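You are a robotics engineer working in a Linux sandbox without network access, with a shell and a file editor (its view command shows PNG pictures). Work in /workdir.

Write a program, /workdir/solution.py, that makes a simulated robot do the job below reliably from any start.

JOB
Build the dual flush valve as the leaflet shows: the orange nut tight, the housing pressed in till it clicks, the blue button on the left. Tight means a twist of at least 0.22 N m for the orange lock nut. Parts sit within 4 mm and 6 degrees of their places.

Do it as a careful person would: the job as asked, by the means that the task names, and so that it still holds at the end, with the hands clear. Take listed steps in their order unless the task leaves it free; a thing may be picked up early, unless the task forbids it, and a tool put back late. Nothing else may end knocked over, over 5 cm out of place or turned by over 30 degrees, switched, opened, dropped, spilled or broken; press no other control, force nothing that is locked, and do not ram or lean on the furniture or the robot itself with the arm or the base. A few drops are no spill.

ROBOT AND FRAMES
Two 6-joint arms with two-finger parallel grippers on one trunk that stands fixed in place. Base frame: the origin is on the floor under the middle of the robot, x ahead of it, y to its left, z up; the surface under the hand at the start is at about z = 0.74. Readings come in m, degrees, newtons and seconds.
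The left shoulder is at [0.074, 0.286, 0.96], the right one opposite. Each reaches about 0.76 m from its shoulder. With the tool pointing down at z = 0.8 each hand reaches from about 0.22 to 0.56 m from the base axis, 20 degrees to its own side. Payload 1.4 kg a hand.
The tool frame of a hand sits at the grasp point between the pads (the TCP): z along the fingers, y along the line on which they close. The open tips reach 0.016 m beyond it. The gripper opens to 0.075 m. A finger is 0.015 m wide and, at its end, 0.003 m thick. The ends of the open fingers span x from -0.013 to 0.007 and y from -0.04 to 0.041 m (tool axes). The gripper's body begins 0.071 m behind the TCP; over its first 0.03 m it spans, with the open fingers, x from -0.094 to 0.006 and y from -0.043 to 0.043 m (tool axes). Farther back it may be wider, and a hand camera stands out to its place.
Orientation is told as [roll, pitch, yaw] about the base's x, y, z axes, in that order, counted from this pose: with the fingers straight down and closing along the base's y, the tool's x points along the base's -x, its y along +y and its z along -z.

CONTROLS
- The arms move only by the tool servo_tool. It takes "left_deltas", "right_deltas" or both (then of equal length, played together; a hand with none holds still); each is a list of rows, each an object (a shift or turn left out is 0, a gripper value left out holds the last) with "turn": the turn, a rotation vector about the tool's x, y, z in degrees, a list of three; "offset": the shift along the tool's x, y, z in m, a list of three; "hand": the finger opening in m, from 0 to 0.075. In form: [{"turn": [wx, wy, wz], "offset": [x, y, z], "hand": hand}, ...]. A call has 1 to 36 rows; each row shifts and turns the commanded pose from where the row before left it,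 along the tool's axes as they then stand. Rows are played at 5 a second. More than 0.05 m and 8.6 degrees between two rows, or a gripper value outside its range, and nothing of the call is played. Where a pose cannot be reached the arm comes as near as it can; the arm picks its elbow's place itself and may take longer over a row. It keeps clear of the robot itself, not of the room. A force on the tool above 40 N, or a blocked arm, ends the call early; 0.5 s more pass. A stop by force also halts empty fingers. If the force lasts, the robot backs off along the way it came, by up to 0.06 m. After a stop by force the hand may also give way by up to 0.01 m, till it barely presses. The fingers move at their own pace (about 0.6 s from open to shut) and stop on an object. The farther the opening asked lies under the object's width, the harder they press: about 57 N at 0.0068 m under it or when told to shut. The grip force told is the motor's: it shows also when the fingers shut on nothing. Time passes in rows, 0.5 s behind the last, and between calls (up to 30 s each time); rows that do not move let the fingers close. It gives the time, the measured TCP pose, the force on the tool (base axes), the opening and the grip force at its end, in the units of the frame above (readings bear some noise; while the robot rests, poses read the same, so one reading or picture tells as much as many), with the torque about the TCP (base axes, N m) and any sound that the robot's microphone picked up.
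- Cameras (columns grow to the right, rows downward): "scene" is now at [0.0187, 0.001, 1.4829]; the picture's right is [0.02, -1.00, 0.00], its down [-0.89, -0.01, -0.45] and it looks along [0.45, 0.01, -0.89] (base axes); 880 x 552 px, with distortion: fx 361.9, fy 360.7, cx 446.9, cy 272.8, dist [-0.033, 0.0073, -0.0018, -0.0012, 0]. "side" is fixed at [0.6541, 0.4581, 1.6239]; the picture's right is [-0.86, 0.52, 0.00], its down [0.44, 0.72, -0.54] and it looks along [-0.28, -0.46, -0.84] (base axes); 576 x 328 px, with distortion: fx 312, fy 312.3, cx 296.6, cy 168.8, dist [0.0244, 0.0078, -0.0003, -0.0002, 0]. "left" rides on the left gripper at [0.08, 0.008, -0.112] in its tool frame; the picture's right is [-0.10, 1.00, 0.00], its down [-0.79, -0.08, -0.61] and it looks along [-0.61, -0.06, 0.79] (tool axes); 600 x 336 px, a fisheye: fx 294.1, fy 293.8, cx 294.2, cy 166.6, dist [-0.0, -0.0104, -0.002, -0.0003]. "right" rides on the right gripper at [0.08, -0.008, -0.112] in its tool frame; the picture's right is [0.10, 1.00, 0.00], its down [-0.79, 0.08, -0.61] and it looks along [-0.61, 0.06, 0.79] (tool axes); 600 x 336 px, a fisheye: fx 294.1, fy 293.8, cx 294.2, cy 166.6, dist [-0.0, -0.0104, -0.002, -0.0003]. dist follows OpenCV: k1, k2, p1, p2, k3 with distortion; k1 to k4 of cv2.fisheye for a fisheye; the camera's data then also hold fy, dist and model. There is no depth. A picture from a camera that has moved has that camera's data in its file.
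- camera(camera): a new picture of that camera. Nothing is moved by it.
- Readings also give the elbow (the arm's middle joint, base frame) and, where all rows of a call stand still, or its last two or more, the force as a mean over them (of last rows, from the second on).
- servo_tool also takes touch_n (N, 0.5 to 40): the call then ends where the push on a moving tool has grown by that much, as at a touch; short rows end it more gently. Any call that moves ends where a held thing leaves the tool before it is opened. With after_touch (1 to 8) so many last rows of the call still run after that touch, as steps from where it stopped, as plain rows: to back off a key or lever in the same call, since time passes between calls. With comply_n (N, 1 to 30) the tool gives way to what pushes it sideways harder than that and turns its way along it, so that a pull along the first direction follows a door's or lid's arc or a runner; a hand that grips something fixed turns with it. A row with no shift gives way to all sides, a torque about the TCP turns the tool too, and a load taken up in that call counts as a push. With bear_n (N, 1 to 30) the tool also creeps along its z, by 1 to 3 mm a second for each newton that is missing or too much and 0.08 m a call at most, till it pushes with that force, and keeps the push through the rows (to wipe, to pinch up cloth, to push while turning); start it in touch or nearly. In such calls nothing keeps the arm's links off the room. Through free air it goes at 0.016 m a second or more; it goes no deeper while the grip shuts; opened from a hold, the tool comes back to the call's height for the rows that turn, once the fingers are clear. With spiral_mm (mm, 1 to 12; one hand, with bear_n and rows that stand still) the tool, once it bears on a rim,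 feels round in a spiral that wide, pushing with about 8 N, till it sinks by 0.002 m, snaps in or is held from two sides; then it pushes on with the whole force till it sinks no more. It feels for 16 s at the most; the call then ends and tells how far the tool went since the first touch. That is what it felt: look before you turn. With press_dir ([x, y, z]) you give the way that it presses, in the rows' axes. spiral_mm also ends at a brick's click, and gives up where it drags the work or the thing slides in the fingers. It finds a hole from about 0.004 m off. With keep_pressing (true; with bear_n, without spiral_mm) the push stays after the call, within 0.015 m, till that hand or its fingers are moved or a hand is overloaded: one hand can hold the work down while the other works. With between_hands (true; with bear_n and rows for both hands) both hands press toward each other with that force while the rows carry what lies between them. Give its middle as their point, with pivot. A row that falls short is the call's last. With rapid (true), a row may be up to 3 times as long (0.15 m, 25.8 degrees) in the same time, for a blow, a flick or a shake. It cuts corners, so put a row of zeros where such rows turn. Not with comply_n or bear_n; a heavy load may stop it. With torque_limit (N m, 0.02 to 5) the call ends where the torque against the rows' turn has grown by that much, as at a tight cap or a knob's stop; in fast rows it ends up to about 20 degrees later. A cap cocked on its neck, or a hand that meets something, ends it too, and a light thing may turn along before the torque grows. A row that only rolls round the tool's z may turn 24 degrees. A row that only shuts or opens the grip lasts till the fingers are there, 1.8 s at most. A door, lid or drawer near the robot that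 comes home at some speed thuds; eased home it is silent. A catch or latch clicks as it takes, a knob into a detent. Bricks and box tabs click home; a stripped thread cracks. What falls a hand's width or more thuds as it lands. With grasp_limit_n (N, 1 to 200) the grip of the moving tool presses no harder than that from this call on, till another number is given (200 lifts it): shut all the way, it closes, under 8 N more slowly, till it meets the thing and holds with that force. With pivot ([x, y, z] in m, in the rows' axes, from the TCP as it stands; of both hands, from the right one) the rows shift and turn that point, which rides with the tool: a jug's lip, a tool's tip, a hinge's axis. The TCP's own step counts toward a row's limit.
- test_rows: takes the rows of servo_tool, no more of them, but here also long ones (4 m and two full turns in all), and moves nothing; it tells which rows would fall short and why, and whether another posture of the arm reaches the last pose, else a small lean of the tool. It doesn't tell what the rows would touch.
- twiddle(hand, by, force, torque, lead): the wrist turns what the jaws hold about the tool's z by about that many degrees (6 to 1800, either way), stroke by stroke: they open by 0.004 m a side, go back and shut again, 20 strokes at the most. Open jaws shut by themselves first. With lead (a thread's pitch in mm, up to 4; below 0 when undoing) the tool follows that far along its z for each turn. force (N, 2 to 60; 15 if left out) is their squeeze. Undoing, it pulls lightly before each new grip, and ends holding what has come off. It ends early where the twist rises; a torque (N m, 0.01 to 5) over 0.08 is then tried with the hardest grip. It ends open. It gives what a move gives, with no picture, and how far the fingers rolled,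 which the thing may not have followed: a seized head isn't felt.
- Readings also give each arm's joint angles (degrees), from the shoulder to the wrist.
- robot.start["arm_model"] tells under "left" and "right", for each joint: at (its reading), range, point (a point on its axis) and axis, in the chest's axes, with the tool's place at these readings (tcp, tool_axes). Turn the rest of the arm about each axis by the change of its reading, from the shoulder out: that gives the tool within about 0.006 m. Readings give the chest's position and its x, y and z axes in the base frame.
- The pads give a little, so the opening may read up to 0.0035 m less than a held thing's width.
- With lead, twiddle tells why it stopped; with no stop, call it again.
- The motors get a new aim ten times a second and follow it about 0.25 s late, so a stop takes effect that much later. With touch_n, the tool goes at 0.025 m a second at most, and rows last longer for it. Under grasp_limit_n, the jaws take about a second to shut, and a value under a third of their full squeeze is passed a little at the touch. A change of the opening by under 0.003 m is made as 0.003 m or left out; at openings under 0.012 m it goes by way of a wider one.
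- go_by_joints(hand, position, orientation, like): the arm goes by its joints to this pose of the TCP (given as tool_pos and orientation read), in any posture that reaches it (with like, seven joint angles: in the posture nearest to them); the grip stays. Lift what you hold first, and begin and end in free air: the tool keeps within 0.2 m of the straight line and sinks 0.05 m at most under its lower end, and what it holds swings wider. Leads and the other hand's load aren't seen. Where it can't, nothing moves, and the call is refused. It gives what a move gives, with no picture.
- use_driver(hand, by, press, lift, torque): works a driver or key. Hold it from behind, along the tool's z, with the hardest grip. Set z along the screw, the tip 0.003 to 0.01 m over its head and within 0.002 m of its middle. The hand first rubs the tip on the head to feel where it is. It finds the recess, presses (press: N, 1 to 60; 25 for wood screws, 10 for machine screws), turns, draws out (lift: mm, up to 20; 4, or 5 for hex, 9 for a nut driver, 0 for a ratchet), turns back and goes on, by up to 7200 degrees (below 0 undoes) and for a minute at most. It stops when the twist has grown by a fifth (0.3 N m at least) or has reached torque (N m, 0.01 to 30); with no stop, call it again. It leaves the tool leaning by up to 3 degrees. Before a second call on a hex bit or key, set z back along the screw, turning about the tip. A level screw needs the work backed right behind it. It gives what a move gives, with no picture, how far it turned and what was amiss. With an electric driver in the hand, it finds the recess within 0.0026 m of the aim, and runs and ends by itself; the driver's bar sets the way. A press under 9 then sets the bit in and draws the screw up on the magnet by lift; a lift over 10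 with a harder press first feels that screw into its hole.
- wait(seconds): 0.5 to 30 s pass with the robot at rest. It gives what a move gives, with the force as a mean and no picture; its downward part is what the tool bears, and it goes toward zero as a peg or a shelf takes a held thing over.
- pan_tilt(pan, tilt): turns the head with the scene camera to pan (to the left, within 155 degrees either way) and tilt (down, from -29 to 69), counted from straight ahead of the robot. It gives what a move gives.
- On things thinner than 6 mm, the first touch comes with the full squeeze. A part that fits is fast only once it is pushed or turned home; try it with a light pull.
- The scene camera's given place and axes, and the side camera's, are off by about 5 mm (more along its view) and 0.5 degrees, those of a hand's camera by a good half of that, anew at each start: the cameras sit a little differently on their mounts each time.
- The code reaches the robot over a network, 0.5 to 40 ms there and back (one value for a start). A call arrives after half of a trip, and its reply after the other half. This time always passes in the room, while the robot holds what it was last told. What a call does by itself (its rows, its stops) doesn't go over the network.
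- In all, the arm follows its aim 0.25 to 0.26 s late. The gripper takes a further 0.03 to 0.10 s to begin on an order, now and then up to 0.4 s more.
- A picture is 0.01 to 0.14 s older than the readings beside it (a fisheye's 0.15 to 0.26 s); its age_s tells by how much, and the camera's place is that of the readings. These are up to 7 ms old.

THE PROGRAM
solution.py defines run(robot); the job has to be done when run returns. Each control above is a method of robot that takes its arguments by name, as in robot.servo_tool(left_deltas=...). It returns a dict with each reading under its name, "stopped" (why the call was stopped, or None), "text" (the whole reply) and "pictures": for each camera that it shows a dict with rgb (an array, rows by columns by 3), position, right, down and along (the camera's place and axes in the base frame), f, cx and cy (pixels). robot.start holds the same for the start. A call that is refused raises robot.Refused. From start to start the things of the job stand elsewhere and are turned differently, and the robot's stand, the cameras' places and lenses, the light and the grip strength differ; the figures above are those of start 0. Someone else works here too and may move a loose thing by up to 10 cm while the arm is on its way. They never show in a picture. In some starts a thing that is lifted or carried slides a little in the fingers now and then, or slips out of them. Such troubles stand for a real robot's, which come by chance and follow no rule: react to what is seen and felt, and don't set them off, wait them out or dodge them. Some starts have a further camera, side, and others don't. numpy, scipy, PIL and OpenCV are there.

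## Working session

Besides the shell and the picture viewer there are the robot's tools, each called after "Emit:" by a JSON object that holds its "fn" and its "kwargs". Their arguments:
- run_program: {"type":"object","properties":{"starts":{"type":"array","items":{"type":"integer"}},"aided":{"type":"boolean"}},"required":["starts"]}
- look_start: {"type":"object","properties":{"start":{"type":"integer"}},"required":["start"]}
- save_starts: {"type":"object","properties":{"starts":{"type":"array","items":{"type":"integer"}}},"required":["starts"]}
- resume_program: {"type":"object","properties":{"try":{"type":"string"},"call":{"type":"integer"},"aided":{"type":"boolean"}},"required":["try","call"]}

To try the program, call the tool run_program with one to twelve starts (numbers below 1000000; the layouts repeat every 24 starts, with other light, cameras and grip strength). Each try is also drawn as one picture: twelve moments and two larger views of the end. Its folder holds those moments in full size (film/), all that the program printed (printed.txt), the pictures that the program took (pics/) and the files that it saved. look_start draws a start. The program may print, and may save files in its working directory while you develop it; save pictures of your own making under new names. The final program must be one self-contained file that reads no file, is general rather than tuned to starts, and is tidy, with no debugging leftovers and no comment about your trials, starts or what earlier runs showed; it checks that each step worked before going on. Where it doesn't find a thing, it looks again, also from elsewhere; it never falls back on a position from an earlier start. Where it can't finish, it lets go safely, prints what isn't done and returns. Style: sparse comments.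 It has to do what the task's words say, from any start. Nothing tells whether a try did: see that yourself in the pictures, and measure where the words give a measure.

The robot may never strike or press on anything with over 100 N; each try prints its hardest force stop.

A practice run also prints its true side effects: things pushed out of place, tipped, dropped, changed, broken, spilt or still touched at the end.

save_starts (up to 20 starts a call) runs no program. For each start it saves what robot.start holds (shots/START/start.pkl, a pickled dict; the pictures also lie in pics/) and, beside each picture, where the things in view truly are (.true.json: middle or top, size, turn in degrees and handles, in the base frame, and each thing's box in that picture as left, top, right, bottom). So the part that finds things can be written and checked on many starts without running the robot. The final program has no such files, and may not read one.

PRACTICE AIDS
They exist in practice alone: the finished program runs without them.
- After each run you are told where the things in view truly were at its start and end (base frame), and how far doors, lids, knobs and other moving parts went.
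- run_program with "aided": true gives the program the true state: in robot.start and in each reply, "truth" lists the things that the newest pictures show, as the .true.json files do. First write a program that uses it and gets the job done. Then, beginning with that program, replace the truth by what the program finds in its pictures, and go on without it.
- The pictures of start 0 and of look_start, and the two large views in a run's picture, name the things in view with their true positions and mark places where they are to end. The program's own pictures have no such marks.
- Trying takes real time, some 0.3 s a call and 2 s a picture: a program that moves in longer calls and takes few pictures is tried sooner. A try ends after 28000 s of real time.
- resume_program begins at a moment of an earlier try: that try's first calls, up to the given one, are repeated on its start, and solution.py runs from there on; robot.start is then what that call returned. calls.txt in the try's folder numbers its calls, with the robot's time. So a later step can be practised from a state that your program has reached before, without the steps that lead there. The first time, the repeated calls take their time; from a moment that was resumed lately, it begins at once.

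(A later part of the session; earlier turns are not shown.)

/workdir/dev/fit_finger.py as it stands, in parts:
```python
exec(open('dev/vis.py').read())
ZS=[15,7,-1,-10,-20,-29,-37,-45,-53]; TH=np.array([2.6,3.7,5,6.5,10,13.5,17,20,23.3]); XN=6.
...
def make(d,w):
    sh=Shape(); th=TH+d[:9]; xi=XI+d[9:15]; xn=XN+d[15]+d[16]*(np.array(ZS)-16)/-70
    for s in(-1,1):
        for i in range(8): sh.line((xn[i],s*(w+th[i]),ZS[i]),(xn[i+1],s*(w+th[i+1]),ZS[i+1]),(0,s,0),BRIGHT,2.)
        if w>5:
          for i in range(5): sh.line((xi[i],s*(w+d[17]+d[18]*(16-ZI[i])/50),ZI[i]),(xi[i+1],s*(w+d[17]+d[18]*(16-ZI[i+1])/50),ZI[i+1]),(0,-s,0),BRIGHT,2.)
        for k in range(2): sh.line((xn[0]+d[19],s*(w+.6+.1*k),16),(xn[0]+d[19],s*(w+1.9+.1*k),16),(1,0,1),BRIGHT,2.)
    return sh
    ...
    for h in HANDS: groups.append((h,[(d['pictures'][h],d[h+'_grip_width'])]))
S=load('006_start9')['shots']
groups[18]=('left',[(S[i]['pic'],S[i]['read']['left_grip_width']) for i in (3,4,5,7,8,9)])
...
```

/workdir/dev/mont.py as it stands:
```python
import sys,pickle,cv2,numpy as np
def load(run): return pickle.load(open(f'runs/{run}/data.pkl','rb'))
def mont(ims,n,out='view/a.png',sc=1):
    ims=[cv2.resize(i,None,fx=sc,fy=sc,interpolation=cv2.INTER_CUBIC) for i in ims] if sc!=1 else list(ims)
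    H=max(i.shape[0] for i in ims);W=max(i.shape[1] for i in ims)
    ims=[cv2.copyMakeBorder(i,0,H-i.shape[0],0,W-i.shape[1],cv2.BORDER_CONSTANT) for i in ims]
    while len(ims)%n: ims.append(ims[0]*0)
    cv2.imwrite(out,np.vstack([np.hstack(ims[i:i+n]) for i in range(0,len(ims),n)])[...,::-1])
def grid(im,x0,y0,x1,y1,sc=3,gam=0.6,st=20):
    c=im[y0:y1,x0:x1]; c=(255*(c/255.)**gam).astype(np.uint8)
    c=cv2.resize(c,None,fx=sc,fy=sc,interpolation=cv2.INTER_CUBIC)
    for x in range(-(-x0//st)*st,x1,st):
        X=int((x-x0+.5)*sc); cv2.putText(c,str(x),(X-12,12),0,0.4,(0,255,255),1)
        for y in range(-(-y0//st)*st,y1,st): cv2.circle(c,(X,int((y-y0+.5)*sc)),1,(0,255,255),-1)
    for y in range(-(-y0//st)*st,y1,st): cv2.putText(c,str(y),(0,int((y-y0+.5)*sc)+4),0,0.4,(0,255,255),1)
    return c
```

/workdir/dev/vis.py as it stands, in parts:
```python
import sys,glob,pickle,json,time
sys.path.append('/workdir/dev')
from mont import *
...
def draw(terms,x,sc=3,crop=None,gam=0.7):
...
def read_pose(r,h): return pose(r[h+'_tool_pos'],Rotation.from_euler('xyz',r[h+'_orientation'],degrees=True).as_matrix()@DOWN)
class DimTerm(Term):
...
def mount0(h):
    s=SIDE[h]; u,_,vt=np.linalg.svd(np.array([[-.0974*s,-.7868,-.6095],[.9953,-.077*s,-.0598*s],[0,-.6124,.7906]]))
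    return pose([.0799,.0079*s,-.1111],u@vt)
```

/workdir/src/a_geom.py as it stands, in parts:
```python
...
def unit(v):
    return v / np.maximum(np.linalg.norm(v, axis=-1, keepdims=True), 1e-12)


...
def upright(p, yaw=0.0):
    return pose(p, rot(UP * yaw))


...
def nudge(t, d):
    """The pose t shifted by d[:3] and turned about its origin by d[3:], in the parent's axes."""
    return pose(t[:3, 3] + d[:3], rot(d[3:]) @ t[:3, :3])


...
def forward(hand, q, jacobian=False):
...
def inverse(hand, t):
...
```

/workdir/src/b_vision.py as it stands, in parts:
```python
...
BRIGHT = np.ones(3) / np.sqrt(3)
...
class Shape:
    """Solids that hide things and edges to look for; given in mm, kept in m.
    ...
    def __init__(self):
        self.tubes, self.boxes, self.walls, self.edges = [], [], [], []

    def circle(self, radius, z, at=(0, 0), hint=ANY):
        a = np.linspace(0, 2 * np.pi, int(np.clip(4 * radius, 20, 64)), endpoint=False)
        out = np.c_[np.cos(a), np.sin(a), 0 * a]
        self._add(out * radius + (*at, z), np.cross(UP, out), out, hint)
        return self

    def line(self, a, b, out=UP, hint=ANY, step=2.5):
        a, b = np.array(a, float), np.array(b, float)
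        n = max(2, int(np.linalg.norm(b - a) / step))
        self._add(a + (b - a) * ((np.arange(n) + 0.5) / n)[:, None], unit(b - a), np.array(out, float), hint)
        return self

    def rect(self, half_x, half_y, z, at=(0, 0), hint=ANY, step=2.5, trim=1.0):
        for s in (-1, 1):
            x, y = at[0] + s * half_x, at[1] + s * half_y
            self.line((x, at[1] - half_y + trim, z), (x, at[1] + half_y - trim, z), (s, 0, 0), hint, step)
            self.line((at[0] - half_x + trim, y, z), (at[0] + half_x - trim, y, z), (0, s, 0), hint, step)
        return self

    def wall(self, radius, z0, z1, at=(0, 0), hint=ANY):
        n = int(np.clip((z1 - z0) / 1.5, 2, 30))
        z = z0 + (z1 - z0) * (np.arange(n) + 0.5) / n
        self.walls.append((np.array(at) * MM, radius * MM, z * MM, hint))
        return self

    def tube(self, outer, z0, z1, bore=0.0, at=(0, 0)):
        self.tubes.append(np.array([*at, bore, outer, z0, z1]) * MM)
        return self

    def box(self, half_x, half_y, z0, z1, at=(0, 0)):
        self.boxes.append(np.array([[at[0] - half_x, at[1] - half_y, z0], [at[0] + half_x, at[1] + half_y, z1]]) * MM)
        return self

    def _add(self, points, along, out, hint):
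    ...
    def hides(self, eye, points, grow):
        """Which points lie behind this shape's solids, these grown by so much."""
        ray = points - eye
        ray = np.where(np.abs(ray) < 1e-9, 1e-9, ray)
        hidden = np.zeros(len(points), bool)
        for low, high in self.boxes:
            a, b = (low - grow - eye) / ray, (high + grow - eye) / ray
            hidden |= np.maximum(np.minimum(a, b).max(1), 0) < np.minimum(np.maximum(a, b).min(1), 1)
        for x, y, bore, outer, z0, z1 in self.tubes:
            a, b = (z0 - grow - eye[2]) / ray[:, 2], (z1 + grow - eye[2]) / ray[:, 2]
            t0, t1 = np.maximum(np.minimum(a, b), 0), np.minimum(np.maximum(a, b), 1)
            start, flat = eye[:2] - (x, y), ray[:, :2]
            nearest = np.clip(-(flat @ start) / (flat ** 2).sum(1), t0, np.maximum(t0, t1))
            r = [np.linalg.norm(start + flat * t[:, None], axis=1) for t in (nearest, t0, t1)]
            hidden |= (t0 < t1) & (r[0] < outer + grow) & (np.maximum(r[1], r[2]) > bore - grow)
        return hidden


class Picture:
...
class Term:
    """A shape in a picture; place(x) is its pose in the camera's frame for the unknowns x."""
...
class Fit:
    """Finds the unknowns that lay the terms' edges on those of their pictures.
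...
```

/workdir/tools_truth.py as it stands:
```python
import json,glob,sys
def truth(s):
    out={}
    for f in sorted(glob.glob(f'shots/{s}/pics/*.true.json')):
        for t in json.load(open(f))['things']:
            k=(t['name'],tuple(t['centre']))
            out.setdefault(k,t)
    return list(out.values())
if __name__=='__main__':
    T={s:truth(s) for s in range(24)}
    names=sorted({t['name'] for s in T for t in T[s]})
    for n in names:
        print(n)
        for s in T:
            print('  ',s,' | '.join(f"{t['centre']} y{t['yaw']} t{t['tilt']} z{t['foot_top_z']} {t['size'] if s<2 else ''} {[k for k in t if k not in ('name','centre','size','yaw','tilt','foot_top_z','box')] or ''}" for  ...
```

View /workdir/view/a.png

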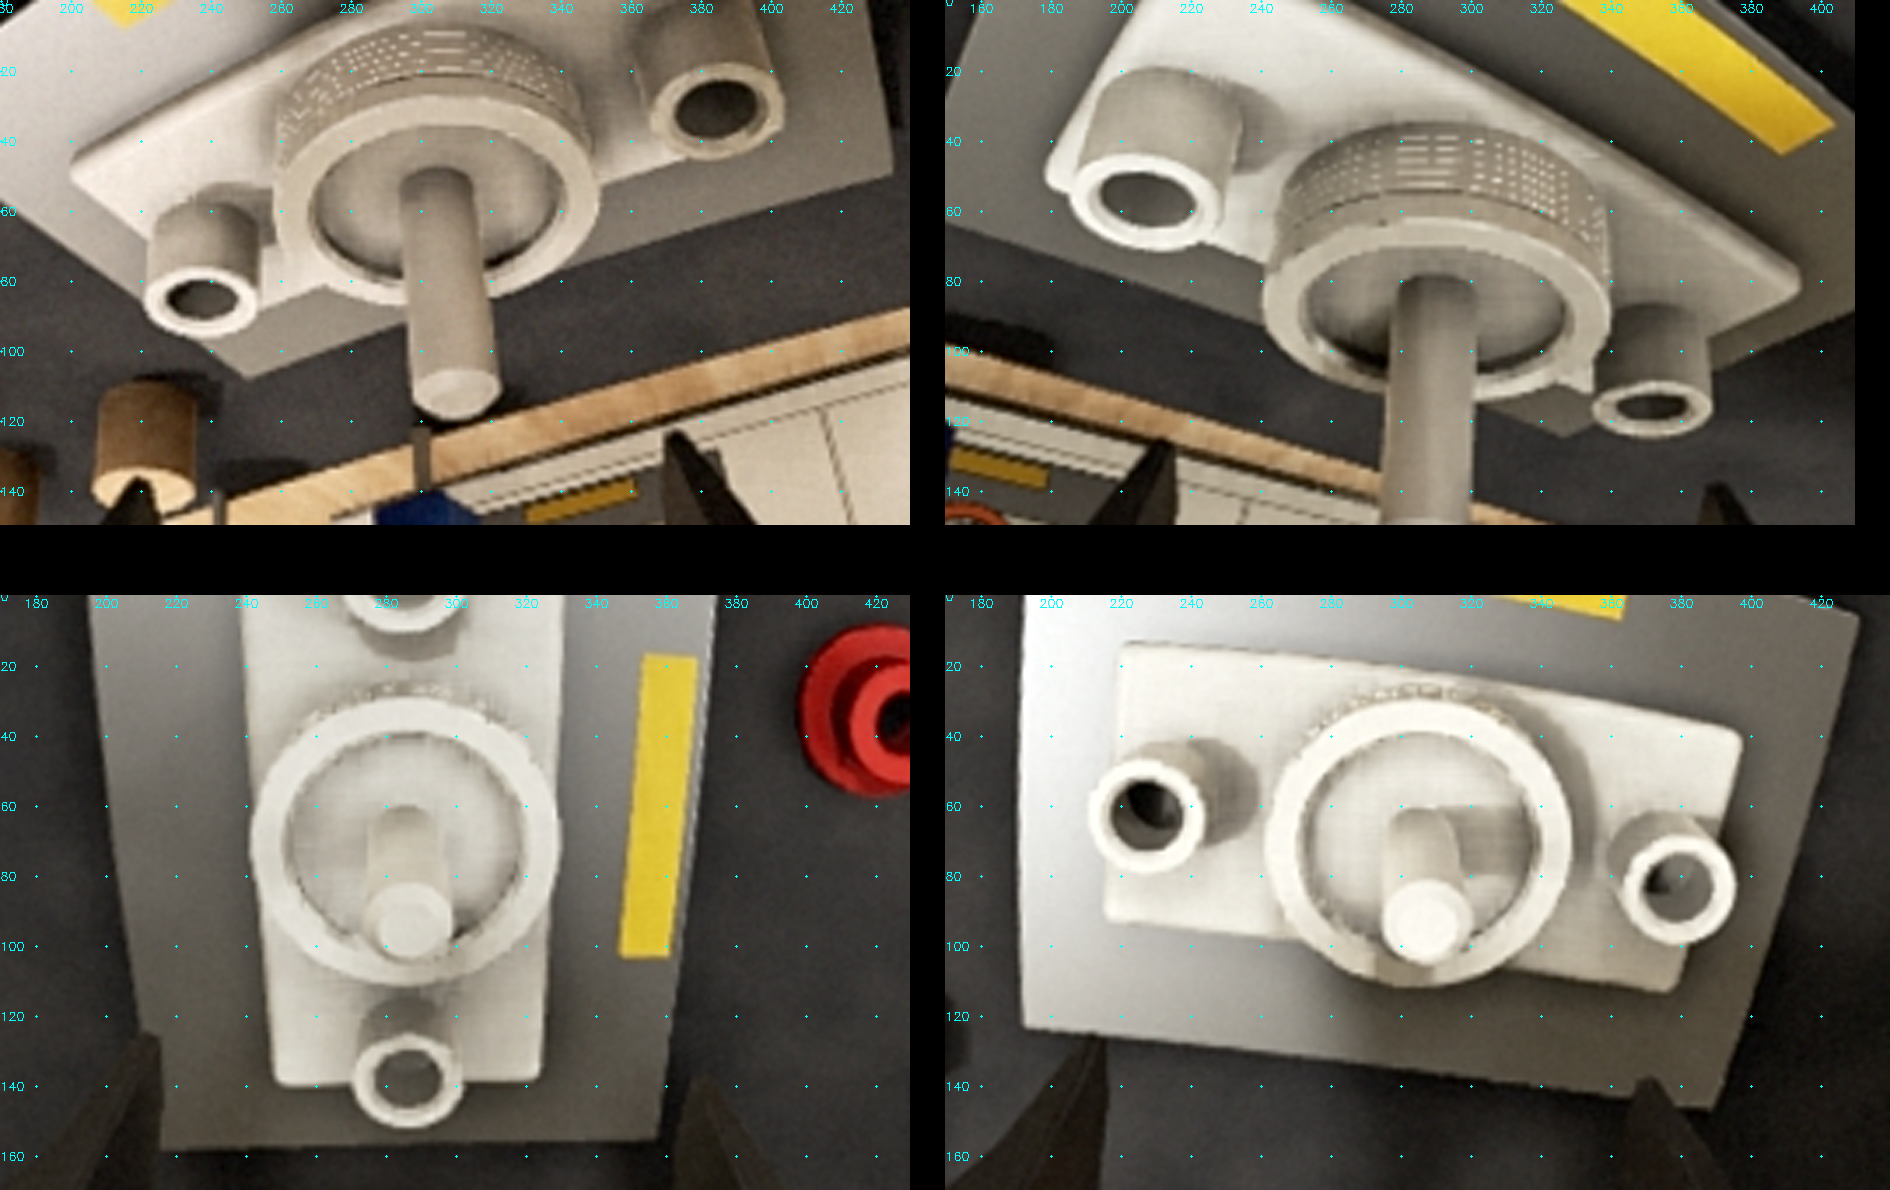

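```bash
cd /workdir; python3 - <<'E'
s=open('src/b_vision.py').read()
s=s.replace("self.tubes, self.boxes, self.walls","self.tubes, self.hulls, self.walls")
s=s.replace('''        self.boxes.append(np.array([[at[0] - half_x, at[1] - half_y, z0], [at[0] + half_x, at[1] + half_y, z1]]) * MM)
        return self
''','''        return self.hull([(1, 0, 0, at[0] + half_x), (-1, 0, 0, half_x - at[0]), (0, 1, 0, at[1] + half_y),
                          (0, -1, 0, half_y - at[1]), (0, 0, 1, z1), (0, 0, -1, -z0)])

    def hull(self, planes):
        """A solid in which a x + b y + c z <= d for each plane (a, b, c, d)."""
        planes = np.array(planes, float)
        self.hulls.append(planes / np.linalg.norm(planes[:, :3], axis=1, keepdims=True) * (1, 1, 1, MM))
        return self
''')
s=s.replace('''        for low, high in self.boxes:
            a, b = (low - grow - eye) / ray, (high + grow - eye) / ray
            hidden |= np.maximum(np.minimum(a, b).max(1), 0) < np.minimum(np.maximum(a, b).min(1), 1)
''','''        for planes in self.hulls:
            rate = ray @ planes[:, :3].T + 1e-12
            t = (planes[:, 3] + grow - planes[:, :3] @ eye) / rate
            hidden |= np.where(rate < 0, t, 0).max(1, initial=0) < np.where(rate > 0, t, 1).min(1, initial=1)
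''')
open('src/b_vision.py','w').write(s)
E
cat > src/c_shapes.py <<'E'
# ---------------------------------------------------------------- gripper and parts

def gripper(width):
    shape, w = Shape(), width / 2 / MM
    back = [(6.6, 2.9, 15), (6.8, 4.25, 7), (6.9, 5.6, -1), (7.0, 7.0, -10), (7.1, 10.65, -20),
            (7.2, 14.35, -29), (7.3, 17.55, -37), (7.4, 20.8, -45), (7.5, 23.8, -53)]
    face = [(-2.8, 2.1, 14), (-9.9, 2.1, 8), (-16.7, 2.05, 2), (-24.75, 2, -8), (-33.7, 1.95, -19), (-42.6, 1.9, -30)]
    for s in (-1, 1):
        for path, out in ((back, s), (face, -s)):
            path = [(x, s * (w + y), z) for x, y, z in path]
            for a, b in zip(path, path[1:]):
                shape.line(a, b, (0, out, 0), BRIGHT, 2.0)
        for k in (0.6, 0.7):
            shape.line((6.1, s * (w + k), 16), (6.1, s * (w + k + 1.3), 16), (1, 0, 1), BRIGHT)
    return shape


def gripper_solid(width):
    shape, w = Shape(), width / 2 / MM
    for s in (-1, 1):
        common = [(1, 0, 0, 7), (0, -s, 0, -w - 1.5), (-1, 0, 0.87, 19.5), (0, 0, 1, 16)]
        shape.hull(common + [(0, s, 0.165, w + 5.4), (0, 0, -1, 75)])
        shape.hull(common + [(0, s, 0.4, w + 3), (0, s, 0, w + 27), (0, 0, -1, 75)])
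    return shape.box(50, 64, -120, -63, (-42, 0))


E
cat > dev/fit_dims.py <<'E'
exec(open('dev/vis.py').read())
YEL=-unit(np.array([1,.8,-1.8]))
D=dict(pz=10,sx=-48,sw=4,sl=25,wx=25,wy=54,wz=16,cR=23.5,cr=18,cz=34,pR=6,pt=68.5,ptr=4.5,ky=43,kR=9.5,kr=6.5,kz=32,bz=0,bx=-20,bX=150,bY=390,px=55,py=75,
 sR=18,sh=4,sr=11.5,sb=7,sz=15, tR=10,tb=7,tF=14,tf=3,tz=80, gR=17.5,gb=11,gz=20,lR=17.5,lb=11,lz=30, nR=29,nb=21.5,nz=19, aR=21,ab=19,az=82,ah=8,aF=25,af=4,
 eR=6,ez=126,er=4,et=136,hR=11,hz=14,oR=13,oz=26,ob=3.5,ox=85,oy1=-110,oy2=-165, rx=56,ry=16,rz=11,rh=43,rr=4.5,rsx=20,rsy=10, ux=30,uy=17,uz=24,uix=27.5,uiy=14, bh=11.5,bz0=26,bz1=48,bs=3,bd=7,gd=4)
K=list(D); fixed={'bz':.01,'px':.05,'py':.05,'bX':.3,'bY':.5}
class P:
    def __init__(s,x): s.__dict__.update({k:D[k]+x[i] for i,k in enumerate(K)})
def outlet(p):
    s=Shape().rect(p.px,p.py,p.pz,step=4).box(p.px,p.py,0,p.pz).rect(p.sw,p.sl,p.pz,(p.sx,0),YEL).rect(p.wx,p.wy,p.wz,trim=3,step=3).box(p.wx,p.wy,p.pz,p.wz)
    s.circle(p.cR,p.cz).circle(p.cr,p.cz).wall(p.cR,p.wz+2,p.cz).tube(p.cR,p.wz,p.cz,p.cr).wall(p.pR,p.cz-4,p.pt-1).tube(p.pR,20,p.pt).circle(p.ptr,70)
    for k in(-1,1): s.circle(p.kR,p.kz,(0,k*p.ky)).circle(p.kr,p.kz-1,(0,k*p.ky),BRIGHT).wall(p.kR,p.wz+2,p.kz,(0,k*p.ky)).tube(p.kR,p.wz,p.kz,p.kr+1,(0,k*p.ky))
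    return s
def board(p):
    s=Shape().rect(p.bX,p.bY,p.bz,(p.bx,0),BRIGHT,8)
    for y in(p.oy1,p.oy2): s.circle(p.oR,p.oz,(p.ox,y)).circle(p.ob,p.oz,(p.ox,y),BRIGHT).wall(p.oR,2,p.oz,(p.ox,y)).tube(p.oR,0,p.oz,0,(p.ox,y))
    return s
def ring(R,b,z): return Shape().circle(R,z).circle(b,z).circle(R,0).wall(R,0,z).tube(R,0,z,b)
mk={'red valve seal':lambda p:Shape().circle(p.sR,0).circle(p.sR,p.sh).circle(p.sr,p.sz).circle(p.sb,p.sz).wall(p.sr,p.sh,p.sz).tube(p.sR,0,p.sh).tube(p.sr,0,p.sz,p.sb),
'overflow tube':lambda p:Shape().circle(p.tF,p.tf).circle(p.tR,p.tz).circle(p.tb,p.tz).wall(p.tR,p.tf,p.tz).tube(p.tF,0,p.tf).tube(p.tR,0,p.tz,p.tb),
'green valve float':lambda p:ring(p.gR,p.gb,p.gz),'blue valve float':lambda p:ring(p.lR,p.lb,p.lz),'orange lock nut':lambda p:ring(p.nR,p.nb,p.nz),
'float cage':lambda p:Shape().circle(p.aR,p.az).circle(p.ab,p.az).circle(p.aR,p.az-p.ah).wall(p.aR,10,p.az).tube(p.aR,p.az-p.ah,p.az,p.ab).circle(p.aF,0).circle(p.aF,p.af).tube(p.aF,0,p.af,19),
'bridge leg':lambda p:Shape().wall(p.eR,p.hz,p.ez).circle(p.eR,p.ez).wall(p.er,p.ez,p.et).circle(p.er-.5,p.et).tube(p.eR,0,p.ez).tube(p.er-.5,0,p.et).circle(p.hR,p.hz).wall(p.hR,1,p.hz).tube(p.hR,0,p.hz),
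'valve bridge':lambda p:Shape().rect(p.rx,p.ry,p.rz,trim=3).rect(p.rsx,p.rsy,p.rz,hint=BRIGHT).circle(p.rr,p.rz,(p.rh,0),BRIGHT).circle(p.rr,p.rz,(-p.rh,0),BRIGHT),
'button housing':lambda p:Shape().rect(p.ux,p.uy,p.uz,trim=2,hint=-BRIGHT).rect(p.uix,p.uiy,p.uz,hint=BRIGHT)}
def button(p,d):
    s=Shape().rect(p.bh,p.bh,p.bz1).rect(p.bh,p.bh,p.bz0).box(p.bh,p.bh,p.bz0,p.bz1).circle(d,48,hint=-BRIGHT).wall(p.bs,2,p.bz0)
    for a in(-1,1):
        for b in(-1,1): s.line((a*p.bh,b*p.bh,p.bz0+1),(a*p.bh,b*p.bh,p.bz1-1),(a,b,0))
    return s
mk['blue push button']=lambda p:button(p,p.bd); mk['green push button']=lambda p:button(p,p.gd)
pre={'red valve seal':'s','overflow tube':'t','green valve float':'g','blue valve float':'l','orange lock nut':'n','float cage':'a','bridge leg':'eh','valve bridge':'r','button housing':'u','blue push button':'b','green push button':'bg'}
from tools_truth import truth
things=[t for t in truth(9) if t['name'] in mk]
S=[s for r in('006_start9','004_start9') for s in load(r)['shots'] if s['tag'] not in('leaf','grip')]
MOUNT={'left':nudge(mount0('left'),np.array([.61*MM,-.7*MM,.28*MM,0,0,0])),'right':nudge(mount0('right'),np.array([-1.24*MM,.55*MM,4.89*MM,-.49*DEG,0,0]))}
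O=upright([.41,-.07,.749]); ND=len(K); NO=ND+3*len(things)
sp=np.r_[[fixed.get(k,2.) for k in K],np.tile([.6*MM,.6*MM,.7*DEG],len(things)),np.tile([6*MM]*3+[3*DEG]*3,len(S))]
x=np.zeros(len(sp))
try: x,K0,D0=pickle.load(open('dev/dims.pkl','rb')); assert len(x)==len(sp); x[:ND]+=[D0[k]-D[k] for k in K]; FRESH=False
except Exception: x=np.zeros(len(sp)); FRESH=True
OV=eval(sys.argv[1]) if len(sys.argv)>1 else {}
for k,v in OV.items(): x[K.index(k)]=v-D[k]
def obj(j,x):
    t=things[j]; d=x[ND+3*j:ND+3*j+3]; return upright([t['centre'][0]+d[0],t['centre'][1]+d[1],.749],t['yaw']*DEG+d[2])
per=[]
for i,s in enumerate(S):
    pic=Picture(s['pic']); h=s['cam']; tool=read_pose(s['read'],h); c=NO+6*i
    cam=lambda x,tool=tool,h=h,c=c:nudge(tool,x[c:c+6])@MOUNT[h]
    p0=P(x); scr={'g':(gripper_solid(.075),lambda x,h=h:inv(MOUNT[h]),1.5*MM),'o':(outlet(p0),lambda x,cam=cam:inv(cam(x))@O,1*MM)}
    for j,t in enumerate(things): scr[j]=(mk[t['name']](p0),lambda x,cam=cam,j=j:inv(cam(x))@obj(j,x),1*MM)
    cols=set(range(c,c+6)); dc=lambda pr:{n for n,k in enumerate(K) if k[0] in pr}
    ts=[DimTerm(pic,lambda x:outlet(P(x)),scr['o'][1],cols,dc('pswck'),screens=[v for k,v in scr.items() if k!='o']),DimTerm(pic,lambda x:board(P(x)),scr['o'][1],cols,dc('bo'),screens=list(scr.values()))]
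    for j,t in enumerate(things):
        if np.linalg.norm(scr[j][1](x)[:3,3])>.33 or (i==30 and 'green p' in t['name']): continue
        ts.append(DimTerm(pic,lambda x,t=t:mk[t['name']](P(x)),scr[j][1],cols|set(range(ND+3*j,ND+3*j+3)),dc(pre[t['name']]),screens=[v for k,v in scr.items() if k!=j]))
    per.append(ts)
    if FRESH or len(sys.argv)>2:
        def fix(t):
            full=lambda y:np.r_[x[:c],y,x[c+6:]]
            return Term(pic,t.make(x),lambda y:t.place(full(y)),[(a,lambda y,b=b:b(full(y)),g) for a,b,g in t.screens])
        f=Fit([fix(t) for t in ts],sp[c:c+6],300); x[c:c+6]=f.x
        print(i,h,s['tag'],f.x/([MM]*3+[DEG]*3),round(f.support,2))
f=Fit(sum(per,[]),sp,0,x); x=f.x; print(f.support)
sd=np.sqrt(np.diag(f.cov))
print(' '.join(f'{k}={D[k]+x[i]:.1f}'+('?' if sd[i]>.4 else '') for i,k in enumerate(K)))
pickle.dump((x,K,D),open('dev/dims.pkl','wb'))
pickle.dump([(s['cam'],s['read'],x[NO+6*i:NO+6*i+6],f.cov[NO+6*i:NO+6*i+6,NO+6*i:NO+6*i+6]) for i,s in enumerate(S)],open('dev/err9.pkl','wb'))
for i in range(len(S)): cv2.imwrite(f'view/d{i}.png',draw(per[i],x,3)[...,::-1])
E
sed -i "s#^sys.path.append('/workdir/dev')#sys.path+=['/workdir/dev','/workdir']#" dev/vis.py; time python3 dev/fit_dims.py
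```

```text
0 left over [-4.66  3.43  2.03 -0.06 -2.96  1.52] 0.45
1 left over [ 0.15  1.94  4.6  -0.54 -1.07  0.86] 0.4
2 left over [-3.98 -2.09  5.64 -0.35 -0.91  1.08] 0.38
3 left nut [-3.08 -1.29  3.39 -0.51 -4.26  1.2 ] 0.56
4 left nut [-1.38  0.89  3.54 -1.3  -1.41  1.46] 0.43
5 left cage [ 0.7  -1.15  2.04 -0.25 -1.26  1.14] 0.44
6 left cage [ 1.09  1.15  2.54 -1.53 -1.4   1.08] 0.49
7 left green [-0.79 -1.26  2.04 -0.18 -0.41  1.06] 0.47
8 left green [-0.54 -0.4   2.82 -0.88 -0.27  1.06] 0.43
9 left blue [-0.03  0.35  1.3   0.01 -0.14  1.3 ] 0.41
10 left blue [-0.71  0.19  1.74 -0.76 -0.12  1.17] 0.43
11 left seal [-0.11 -0.11 -4.14 -0.71 -1.01  1.75] 0.39
12 left seal [ 0.35  0.51 -3.28 -0.83  0.4   0.4 ] 0.32
13 left out [-2.69  0.66 -2.17 -0.98 -1.48  1.49] 0.35
14 left out [-2.46  0.77 -2.58 -1.06 -1.36  1.31] 0.38
15 left out [-4.03  0.59 -0.38 -0.74  0.09  0.92] 0.37
16 right over [-3.8  -1.7   3.02  1.05 -1.66 -0.05] 0.39
17 right over [-1.5  -0.45  5.21  0.79  0.02  0.47] 0.33
18 right over [-8.21 -1.39  5.45  0.36 -0.51  0.12] 0.35
19 right out [-0.06 -1.23  0.4   0.87 -0.18  0.24] 0.34
20 right out [-1.59  0.06  1.23  0.67 -0.55  0.7 ] 0.38
21 right tube [-0.16  0.83  2.1   0.54  0.23  0.53] 0.41
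22 right tube [-4.51 -2.24  2.42  0.65 -0.94  0.9 ] 0.4
23 right bridge [ 0.58  0.65  2.1   0.18 -0.45  0.86] 0.37
24 right bridge [ 1.85  0.42  2.56  0.7  -0.54  1.03] 0.4
25 right hous [-1.34  2.86  2.62  0.48 -1.15  0.15] 0.4
26 right hous [-1.71  0.74  4.02  0.54  0.2  -0.05] 0.43
27 right leg [-1.62 -0.63  3.    0.43 -1.21  0.19] 0.3
28 right leg [-2.62 -0.06  1.4   0.72 -1.66  1.04] 0.38
29 right but [-4.55  2.29  1.75 -0.34 -1.7  -0.7 ] 0.28
30 right but [-2.43 -1.43  0.6   0.68 -0.78  0.61] 0.36
31 right out [ 3.4  -0.06  7.42  1.85 -5.29 -2.18] 0.28
32 right out [-0.53 -0.21 -2.04  0.28 -0.81  0.62] 0.34
33 right out [ 2.46 -1.03 -4.1  -0.01  2.13 -2.88] 0.32
34 right out [-5.34  0.23 -0.35 -0.8   0.55  3.88] 0.36
35 right out [-8.28 -3.08 -3.54 -1.48  1.42  1.33] 0.3
0.579928741099583
pz=11.6 sx=-46.7 sw=5.2 sl=30.0 wx=27.0 wy=56.1 wz=17.2 cR=25.0 cr=19.0 cz=35.5 pR=6.0 pt=68.5? ptr=4.2 ky=45.1 kR=10.0 kr=6.2 kz=34.7 bz=-0.0 bx=-20.4 bX=147.1 bY=388.0 px=55.0 py=75.0 sR=17.8 sh=4.1 sr=12.0 sb=6.5 sz=14.8 tR=10.0 tb=6.6 tF=14.0 tf=5.7 tz=79.9 gR=17.5 gb=10.1 gz=19.6 lR=17.5 lb=12.1 lz=29.9 nR=28.7 nb=22.0 nz=18.9 aR=21.5 ab=18.6 az=81.9 ah=9.0 aF=24.7 af=4.0 eR=5.9 ez=125.7? er=3.5 et=136.2 hR=11.1 hz=13.7 oR=12.5 oz=24.5 ob=7.3 ox=86.3 oy1=-110.1 oy2=-161.6 rx=55.6 ry=15.5 rz=10.9 rh=45.1 rr=3.9 rsx=21.4 rsy=9.3 ux=30.0 uy=16.6 uz=23.2 uix=26.5 uiy=12.3 bh=11.1 bz0=26.8 bz1=47.3 bs=2.5 bd=6.6 gd=3.5
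real	0m26.452s
user	0m33.553s
sys	0m0.907s
```

```bash
cd /workdir; python3 dev/fit_dims.py "dict(ob=3.5,oy2=-162)" x | tail -8;  python3 dev/fit_dims.py | tail -2; python3 -c "
import sys;sys.path.append('dev')
from mont import *
L=[(14,(150,0)),(35,(150,0)),(6,(150,0)),(3,(150,0)),(8,(150,0)),(12,(150,0)),(23,(150,0)),(26,(150,0)),(29,(150,0))]
mont([cv2.imread(f'view/d{i}.png')[:480,(u+45)*3:(u+245)*3,::-1] for i,(u,v) in L],3)
"
```

```text
30 right but [-1.07 -0.22  0.72  0.35 -0.17  0.72] 0.55
31 right out [ 8.36 -0.73  8.94  1.6  -2.6  -2.24] 0.54
32 right out [-1.18 -0.65 -0.53  0.57  0.31  0.98] 0.57
33 right out [-0.42 -1.94 -2.31  0.31  0.44 -3.29] 0.58
34 right out [-5.36  0.13 -0.64 -0.94  0.93  3.84] 0.58
35 right out [-7.22 -2.78  0.23 -1.74  3.32  1.12] 0.55
0.5849749655244116
pz=11.6 sx=-46.7 sw=5.2 sl=30.0 wx=27.0 wy=56.1 wz=17.2 cR=25.0 cr=19.0 cz=35.5 pR=6.0 pt=68.5? ptr=4.2 ky=45.1 kR=10.0 kr=6.2 kz=34.8 bz=-0.0 bx=-20.3 bX=147.1 bY=387.9 px=55.0 py=75.0 sR=17.8 sh=4.1 sr=12.0 sb=6.5 sz=14.8 tR=10.0 tb=6.5 tF=14.0 tf=5.7 tz=79.9 gR=17.5 gb=10.0 gz=19.6 lR=17.5 lb=12.1 lz=30.0 nR=28.7 nb=22.0 nz=18.9 aR=21.5 ab=18.5 az=81.8 ah=9.0 aF=24.7 af=4.0 eR=5.9 ez=125.6? er=3.5 et=136.2 hR=11.1 hz=13.7 oR=12.4 oz=24.1 ob=5.6 ox=86.8 oy1=-109.2 oy2=-161.6 rx=55.6 ry=15.5 rz=10.9 rh=45.1 rr=3.9 rsx=21.4 rsy=9.3 ux=29.9 uy=16.6 uz=23.5 uix=26.4 uiy=12.2 bh=11.2 bz0=26.8 bz1=47.2 bs=2.5 bd=6.5 gd=3.5
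0.5799941297575235
pz=11.6 sx=-46.7 sw=5.2 sl=30.0 wx=27.0 wy=56.1 wz=17.2 cR=25.0 cr=19.0 cz=35.5 pR=6.0 pt=68.5? ptr=4.2 ky=45.1 kR=10.0 kr=6.2 kz=34.8 bz=-0.0 bx=-20.3 bX=147.1 bY=387.9 px=55.0 py=75.0 sR=17.8 sh=4.1 sr=12.0 sb=6.5 sz=14.8 tR=10.0 tb=6.5 tF=14.0 tf=5.7 tz=79.9 gR=17.5 gb=10.0 gz=19.6 lR=17.5 lb=12.1 lz=30.0 nR=28.7 nb=22.0 nz=18.9 aR=21.5 ab=18.5 az=81.7 ah=8.9 aF=24.7 af=3.9 eR=5.9 ez=125.6? er=3.5 et=136.2 hR=11.1 hz=13.7 oR=12.2 oz=24.1 ob=7.9 ox=86.4 oy1=-109.4 oy2=-161.6 rx=55.6 ry=15.5 rz=10.9 rh=45.1 rr=3.9 rsx=21.4 rsy=9.3 ux=29.9 uy=16.5 uz=23.6 uix=26.4 uiy=12.2 bh=11.2 bz0=26.8 bz1=47.2 bs=2.5 bd=6.5 gd=3.5
```

View /workdir/view/a.png

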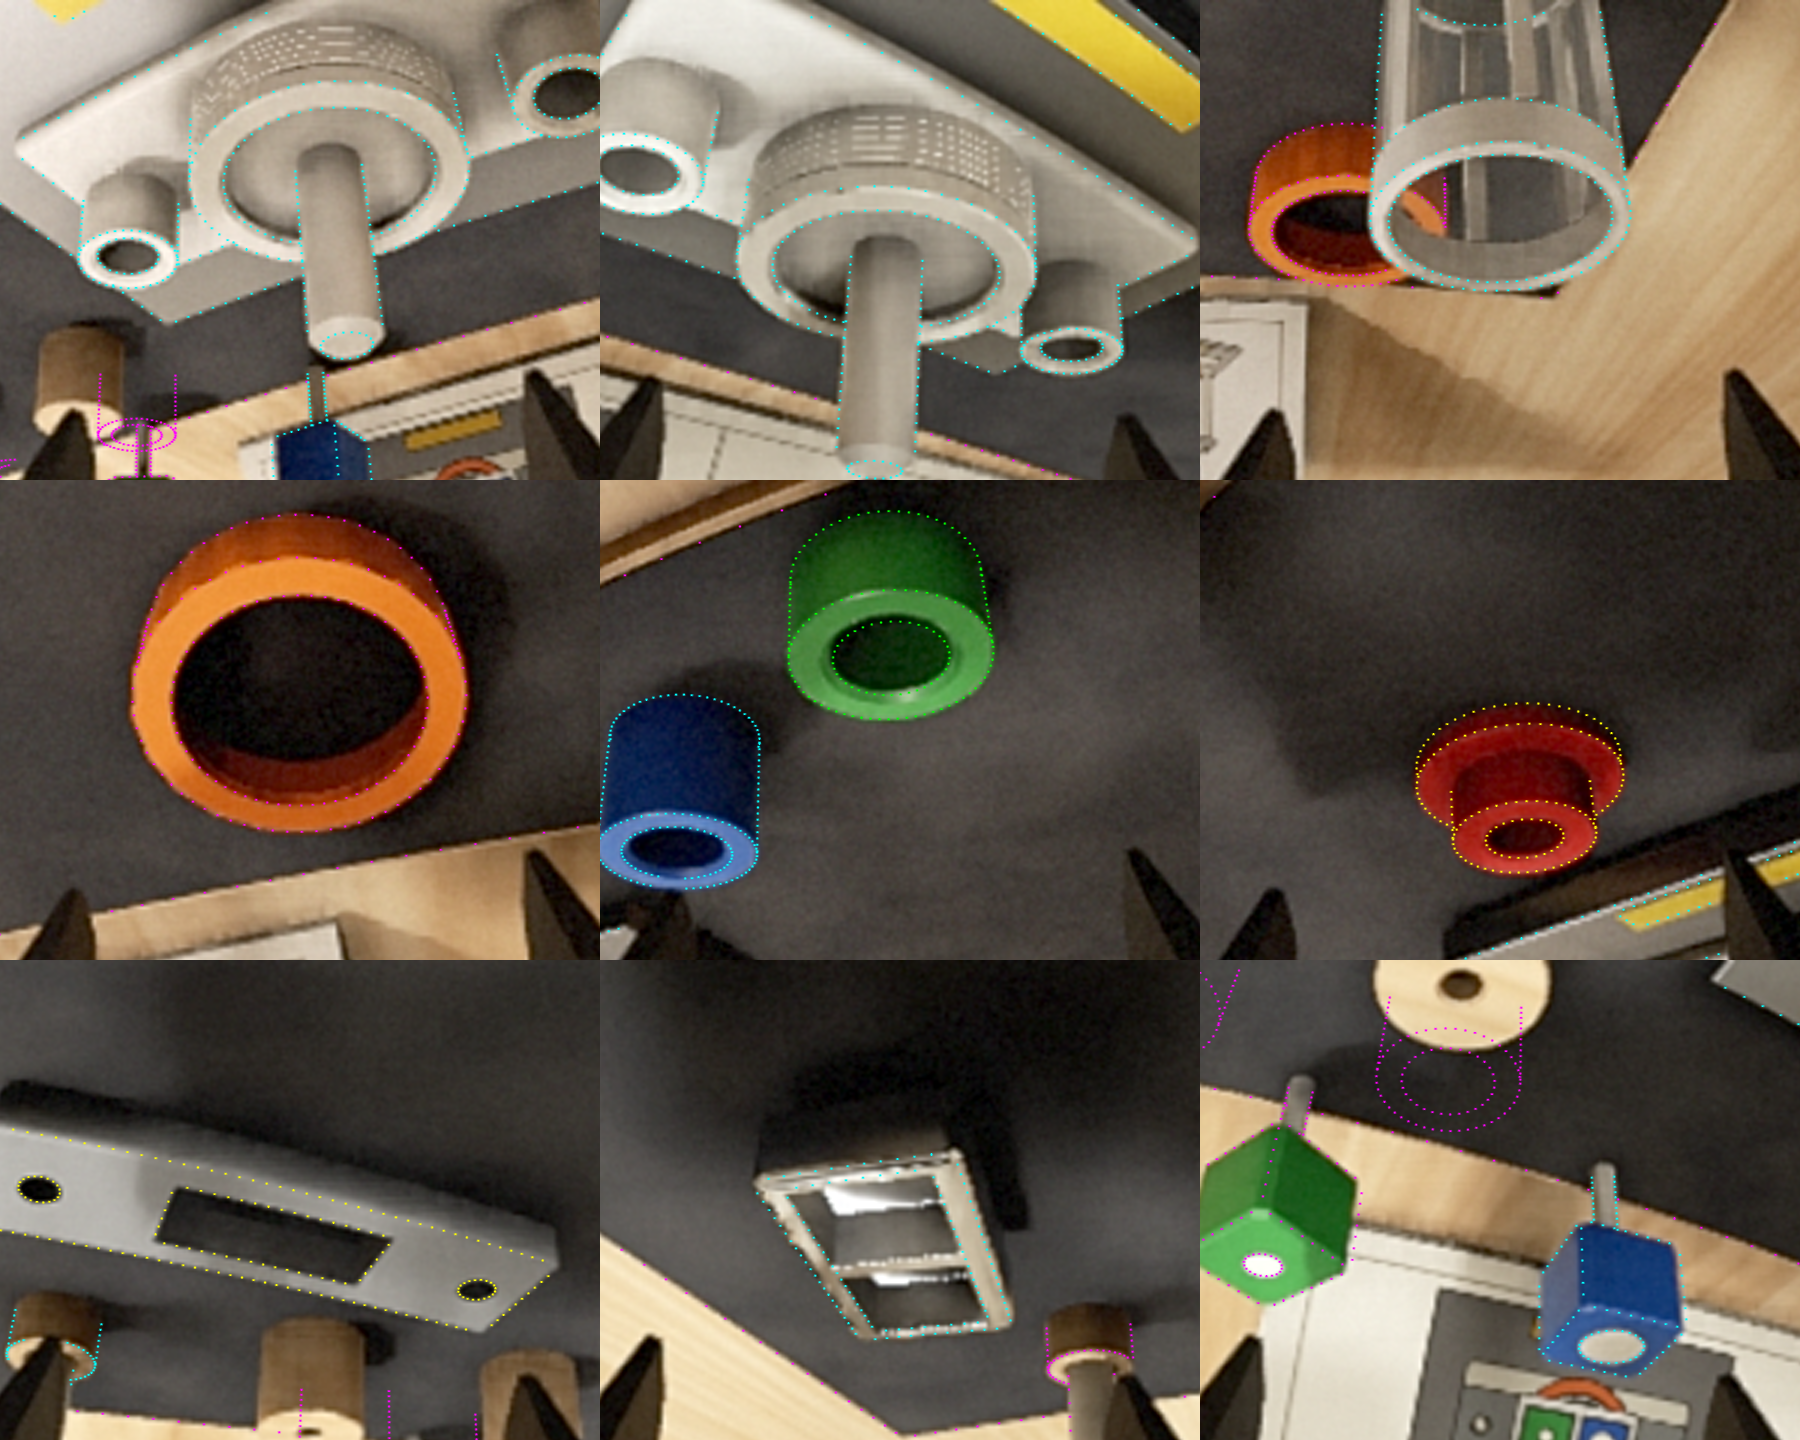

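```bash
cd /workdir; python3 dev/fit_dims.py "dict(ob=3.2,ox=65,oy1=-115,oy2=-165,oz=26,oR=12.5)" x >/dev/null;  python3 dev/fit_dims.py | tail -1; cat > /tmp/t.py <<'E'
exec(open('dev/vis.py').read())
E=pickle.load(open('dev/err9.pkl','rb'))
for i,(h,r,e,C) in enumerate(E[:31]):
    q=inverse(h,read_pose(r,h)); t,J=forward(h,q,True)
    Ji=np.linalg.inv(J)
    print(i,h[0],(q/DEG).round(0),(e/([MM]*3+[DEG]*3)).round(1),'dq',(Ji@e/DEG).round(1),'sd',(np.sqrt(np.diag(Ji@C@Ji.T))/DEG).round(1).max())
E
python3 /tmp/t.py
```

```text
pz=11.6 sx=-46.7 sw=5.2 sl=30.0 wx=27.0 wy=56.1 wz=17.2 cR=25.0 cr=19.0 cz=35.5 pR=6.0 pt=68.5? ptr=4.2 ky=45.1 kR=10.0 kr=6.2 kz=34.8 bz=-0.0 bx=-20.4 bX=147.1 bY=387.9 px=55.0 py=75.0 sR=17.8 sh=4.1 sr=12.0 sb=6.5 sz=14.8 tR=10.0 tb=6.5 tF=14.0 tf=5.7 tz=79.9 gR=17.5 gb=10.0 gz=19.6 lR=17.5 lb=12.1 lz=30.0 nR=28.7 nb=22.0 nz=18.9 aR=21.5 ab=18.5 az=81.7 ah=8.9 aF=24.7 af=3.9 eR=5.9 ez=125.3 er=3.5 et=136.2 hR=11.1 hz=13.7 oR=13.0 oz=25.6 ob=2.9 ox=65.1 oy1=-115.3 oy2=-165.0 rx=55.5 ry=15.5 rz=10.9 rh=45.1 rr=3.9 rsx=21.4 rsy=9.3 ux=29.8 uy=16.5 uz=23.6 uix=26.4 uiy=12.2 bh=11.2 bz0=26.8 bz1=47.2 bs=2.5 bd=6.5 gd=3.5
0 l [-0. 13. 93. 74. 90. -1.] [-0.3  1.4  2.2 -0.  -1.8  1.6] dq [-0.5 -1.8  1.4 -1.4 -0.   1.1] sd 0.4
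1 l [25. 17. 85. 68. 90.  4.] [-0.7  0.2  2.4 -0.6 -1.2  1.3] dq [-0.1 -1.4  1.3 -1.1  0.2  1.3] sd 0.4
2 l [45. 30. 67. 68. 93. 14.] [-2.3 -2.5  1.1 -0.6 -0.9  1.2] dq [ 0.5 -1.1  1.5 -1.3  0.6  1.6] sd 0.6
3 l [ 9. 44. 83. 40. 90. -1.] [ 0.  -0.4  2.4 -0.6 -1.3  1.1] dq [-0.1 -1.4  1.9 -1.9 -0.1  1.1] sd 0.4
4 l [ 12.  30. 114.   6. 105.  23.] [-0.   1.8  2.9 -1.  -1.4  0.8] dq [-0.5 -1.2  1.7 -1.9 -0.5  0.7] sd 0.2
5 l [  8.  18. 109.  40.  91.   1.] [-0.5  0.   2.7 -0.4 -1.5  1.3] dq [-0.1 -1.6  1.6 -1.5  0.1  1.2] sd 0.2
6 l [ 12.   2. 133.  15. 106.  25.] [-1.   1.2  4.  -1.  -1.5  1.1] dq [-0.4 -1.8  1.3 -1.  -0.2  1. ] sd 0.2
7 l [ 40.  14. 127.  27.  89.  -0.] [-1.5 -0.5  1.1 -0.7 -1.1  1.3] dq [ 0.3 -1.3  1.5 -1.4  0.5  1.5] sd 0.1
8 l [ 44.  -0. 149.   2. 104.  23.] [-1.7  0.3  2.4 -1.  -1.1  1.1] dq [ 0.4 -1.5  1.3 -0.9  0.7  1.4] sd 0.1
9 l [ 45.  26. 110.  33.  90.  -1.] [-0.3  0.8  0.1 -0.4 -1.2  1.6] dq [ 0.1 -1.1  1.6 -1.8  0.8  1.6] sd 0.2
10 l [ 48.  12. 135.   3. 103.  22.] [-1.5  0.7  1.6 -0.9 -0.9  1.1] dq [ 0.4 -1.1  1.4 -1.3  0.8  1.3] sd 0.1
11 l [58. 55. 63. 50. 90. -0.] [-0.3  0.  -3.  -0.3 -1.   1.6] dq [ 0.2 -0.8  2.2 -2.2  1.   1.7] sd 0.2
12 l [ 60.  39. 100.  12. 103.  22.] [-1.1  1.2 -2.  -0.6 -0.6  1.2] dq [ 0.2 -0.3  1.5 -1.7  0.9  1.2] sd 0.1
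13 l [47. 50. 62. 44. 90. -0.] [-1.6 -0.2 -0.3 -0.4 -0.8  1.4] dq [ 0.3 -1.2  2.5 -2.1  1.   1.5] sd 0.2
14 l [ 50.  43.  80.  28. 103.  22.] [-1.2  0.2 -1.2 -0.6 -0.7  1.1] dq [ 0.3 -0.7  1.8 -1.8  0.8  1.2] sd 0.1
15 l [ 43.  34. 104.  -1.  71. -17.] [-4.1  0.7  0.2 -0.3 -0.   0.9] dq [ 0.4 -0.9  1.7 -1.4  0.8  1.2] sd 0.1
16 r [-0. 12. 93. 74. 90. -0.] [ 0.5 -0.5  2.2  1.1 -0.7  0. ] dq [-0.6 -0.6  0.1 -0.2 -1.1 -0.7] sd 0.3
17 r [25. 17. 85. 68. 90.  4.] [-1.2 -0.2  1.5  1.  -0.1  0.2] dq [-0.3 -0.7  0.6 -0.4 -1.  -0.4] sd 0.4
18 r [45. 30. 68. 68. 93. 14.] [-1.8 -0.   0.8  0.6  0.3  0.4] dq [-0.1 -0.6  0.7 -0.4 -0.7 -0.3] sd 0.5
19 r [33. 38. 80. 49. 90. -0.] [ 0.1 -1.1  0.5  0.7  0.1  0.2] dq [-0.4 -0.4  0.6 -0.5 -0.7 -0.4] sd 0.2
20 r [ 31.  22. 111.  16.  75. -23.] [-1.2  0.1  1.   0.4 -0.1  0.7] dq [-0.1 -0.4  0.4 -0.2 -0.7 -0.6] sd 0.1
21 r [ 31.   1. 131.  36.  90.   0.] [-0.1  0.7  1.5  0.9 -0.   0.3] dq [-0.3 -0.5  0.2 -0.1 -0.8 -0.5] sd 0.1
22 r [ 25. -20. 151.  19.  74. -26.] [-1.5  0.9  2.5  0.5 -0.4  0.7] dq [-0.  -1.   0.2  0.4 -0.7 -0.5] sd 0.2
23 r [  6.  14. 136.  -0.  90.   0.] [ 0.   1.1  2.1  0.5 -0.5  0.6] dq [-0.1 -0.6  0.4 -0.3 -0.8 -0.4] sd 0.1
24 r [ -1.  15. 137.  -2.  70. -32.] [ 0.5  0.5  2.8  0.6 -0.6  0.6] dq [-0.4 -0.5  0.2 -0.  -1.1 -0.6] sd 0.1
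25 r [-14.  11. 139.   1.  89.  -1.] [ 0.7  1.   2.2  0.7 -0.6  0.9] dq [-0.4 -0.5  0.1  0.  -1.4 -0.7] sd 0.2
26 r [ -9.  10. 140.  -3. 103.  20.] [ 0.2 -0.6  1.6  0.7 -0.4  0.4] dq [-0.6 -0.5  0.1  0.  -1.2 -0.5] sd 0.2
27 r [ -5.  15. 104.  31.  90.   0.] [-0.9 -1.6  2.9  0.7 -0.3  0.4] dq [-0.6 -0.5 -0.   0.3 -1.2 -0.6] sd 0.3
28 r [-12.   6. 130.  -6.  69. -16.] [-1.5 -0.1  2.5  0.3 -0.4  0.6] dq [-0.4 -0.6  0.3  0.1 -1.1 -0.4] sd 0.4
29 r [16. 34. 98. 19. 89. -0.] [-0.9  0.6  1.2  0.6 -0.1  0.8] dq [-0.2 -0.4  0.4 -0.2 -1.  -0.6] sd 0.2
30 r [ 12.  33. 109.  -3.  74. -17.] [-1.  -0.1  0.8  0.3 -0.2  0.7] dq [-0.2 -0.2  0.4 -0.2 -0.9 -0.6] sd 0.1
```

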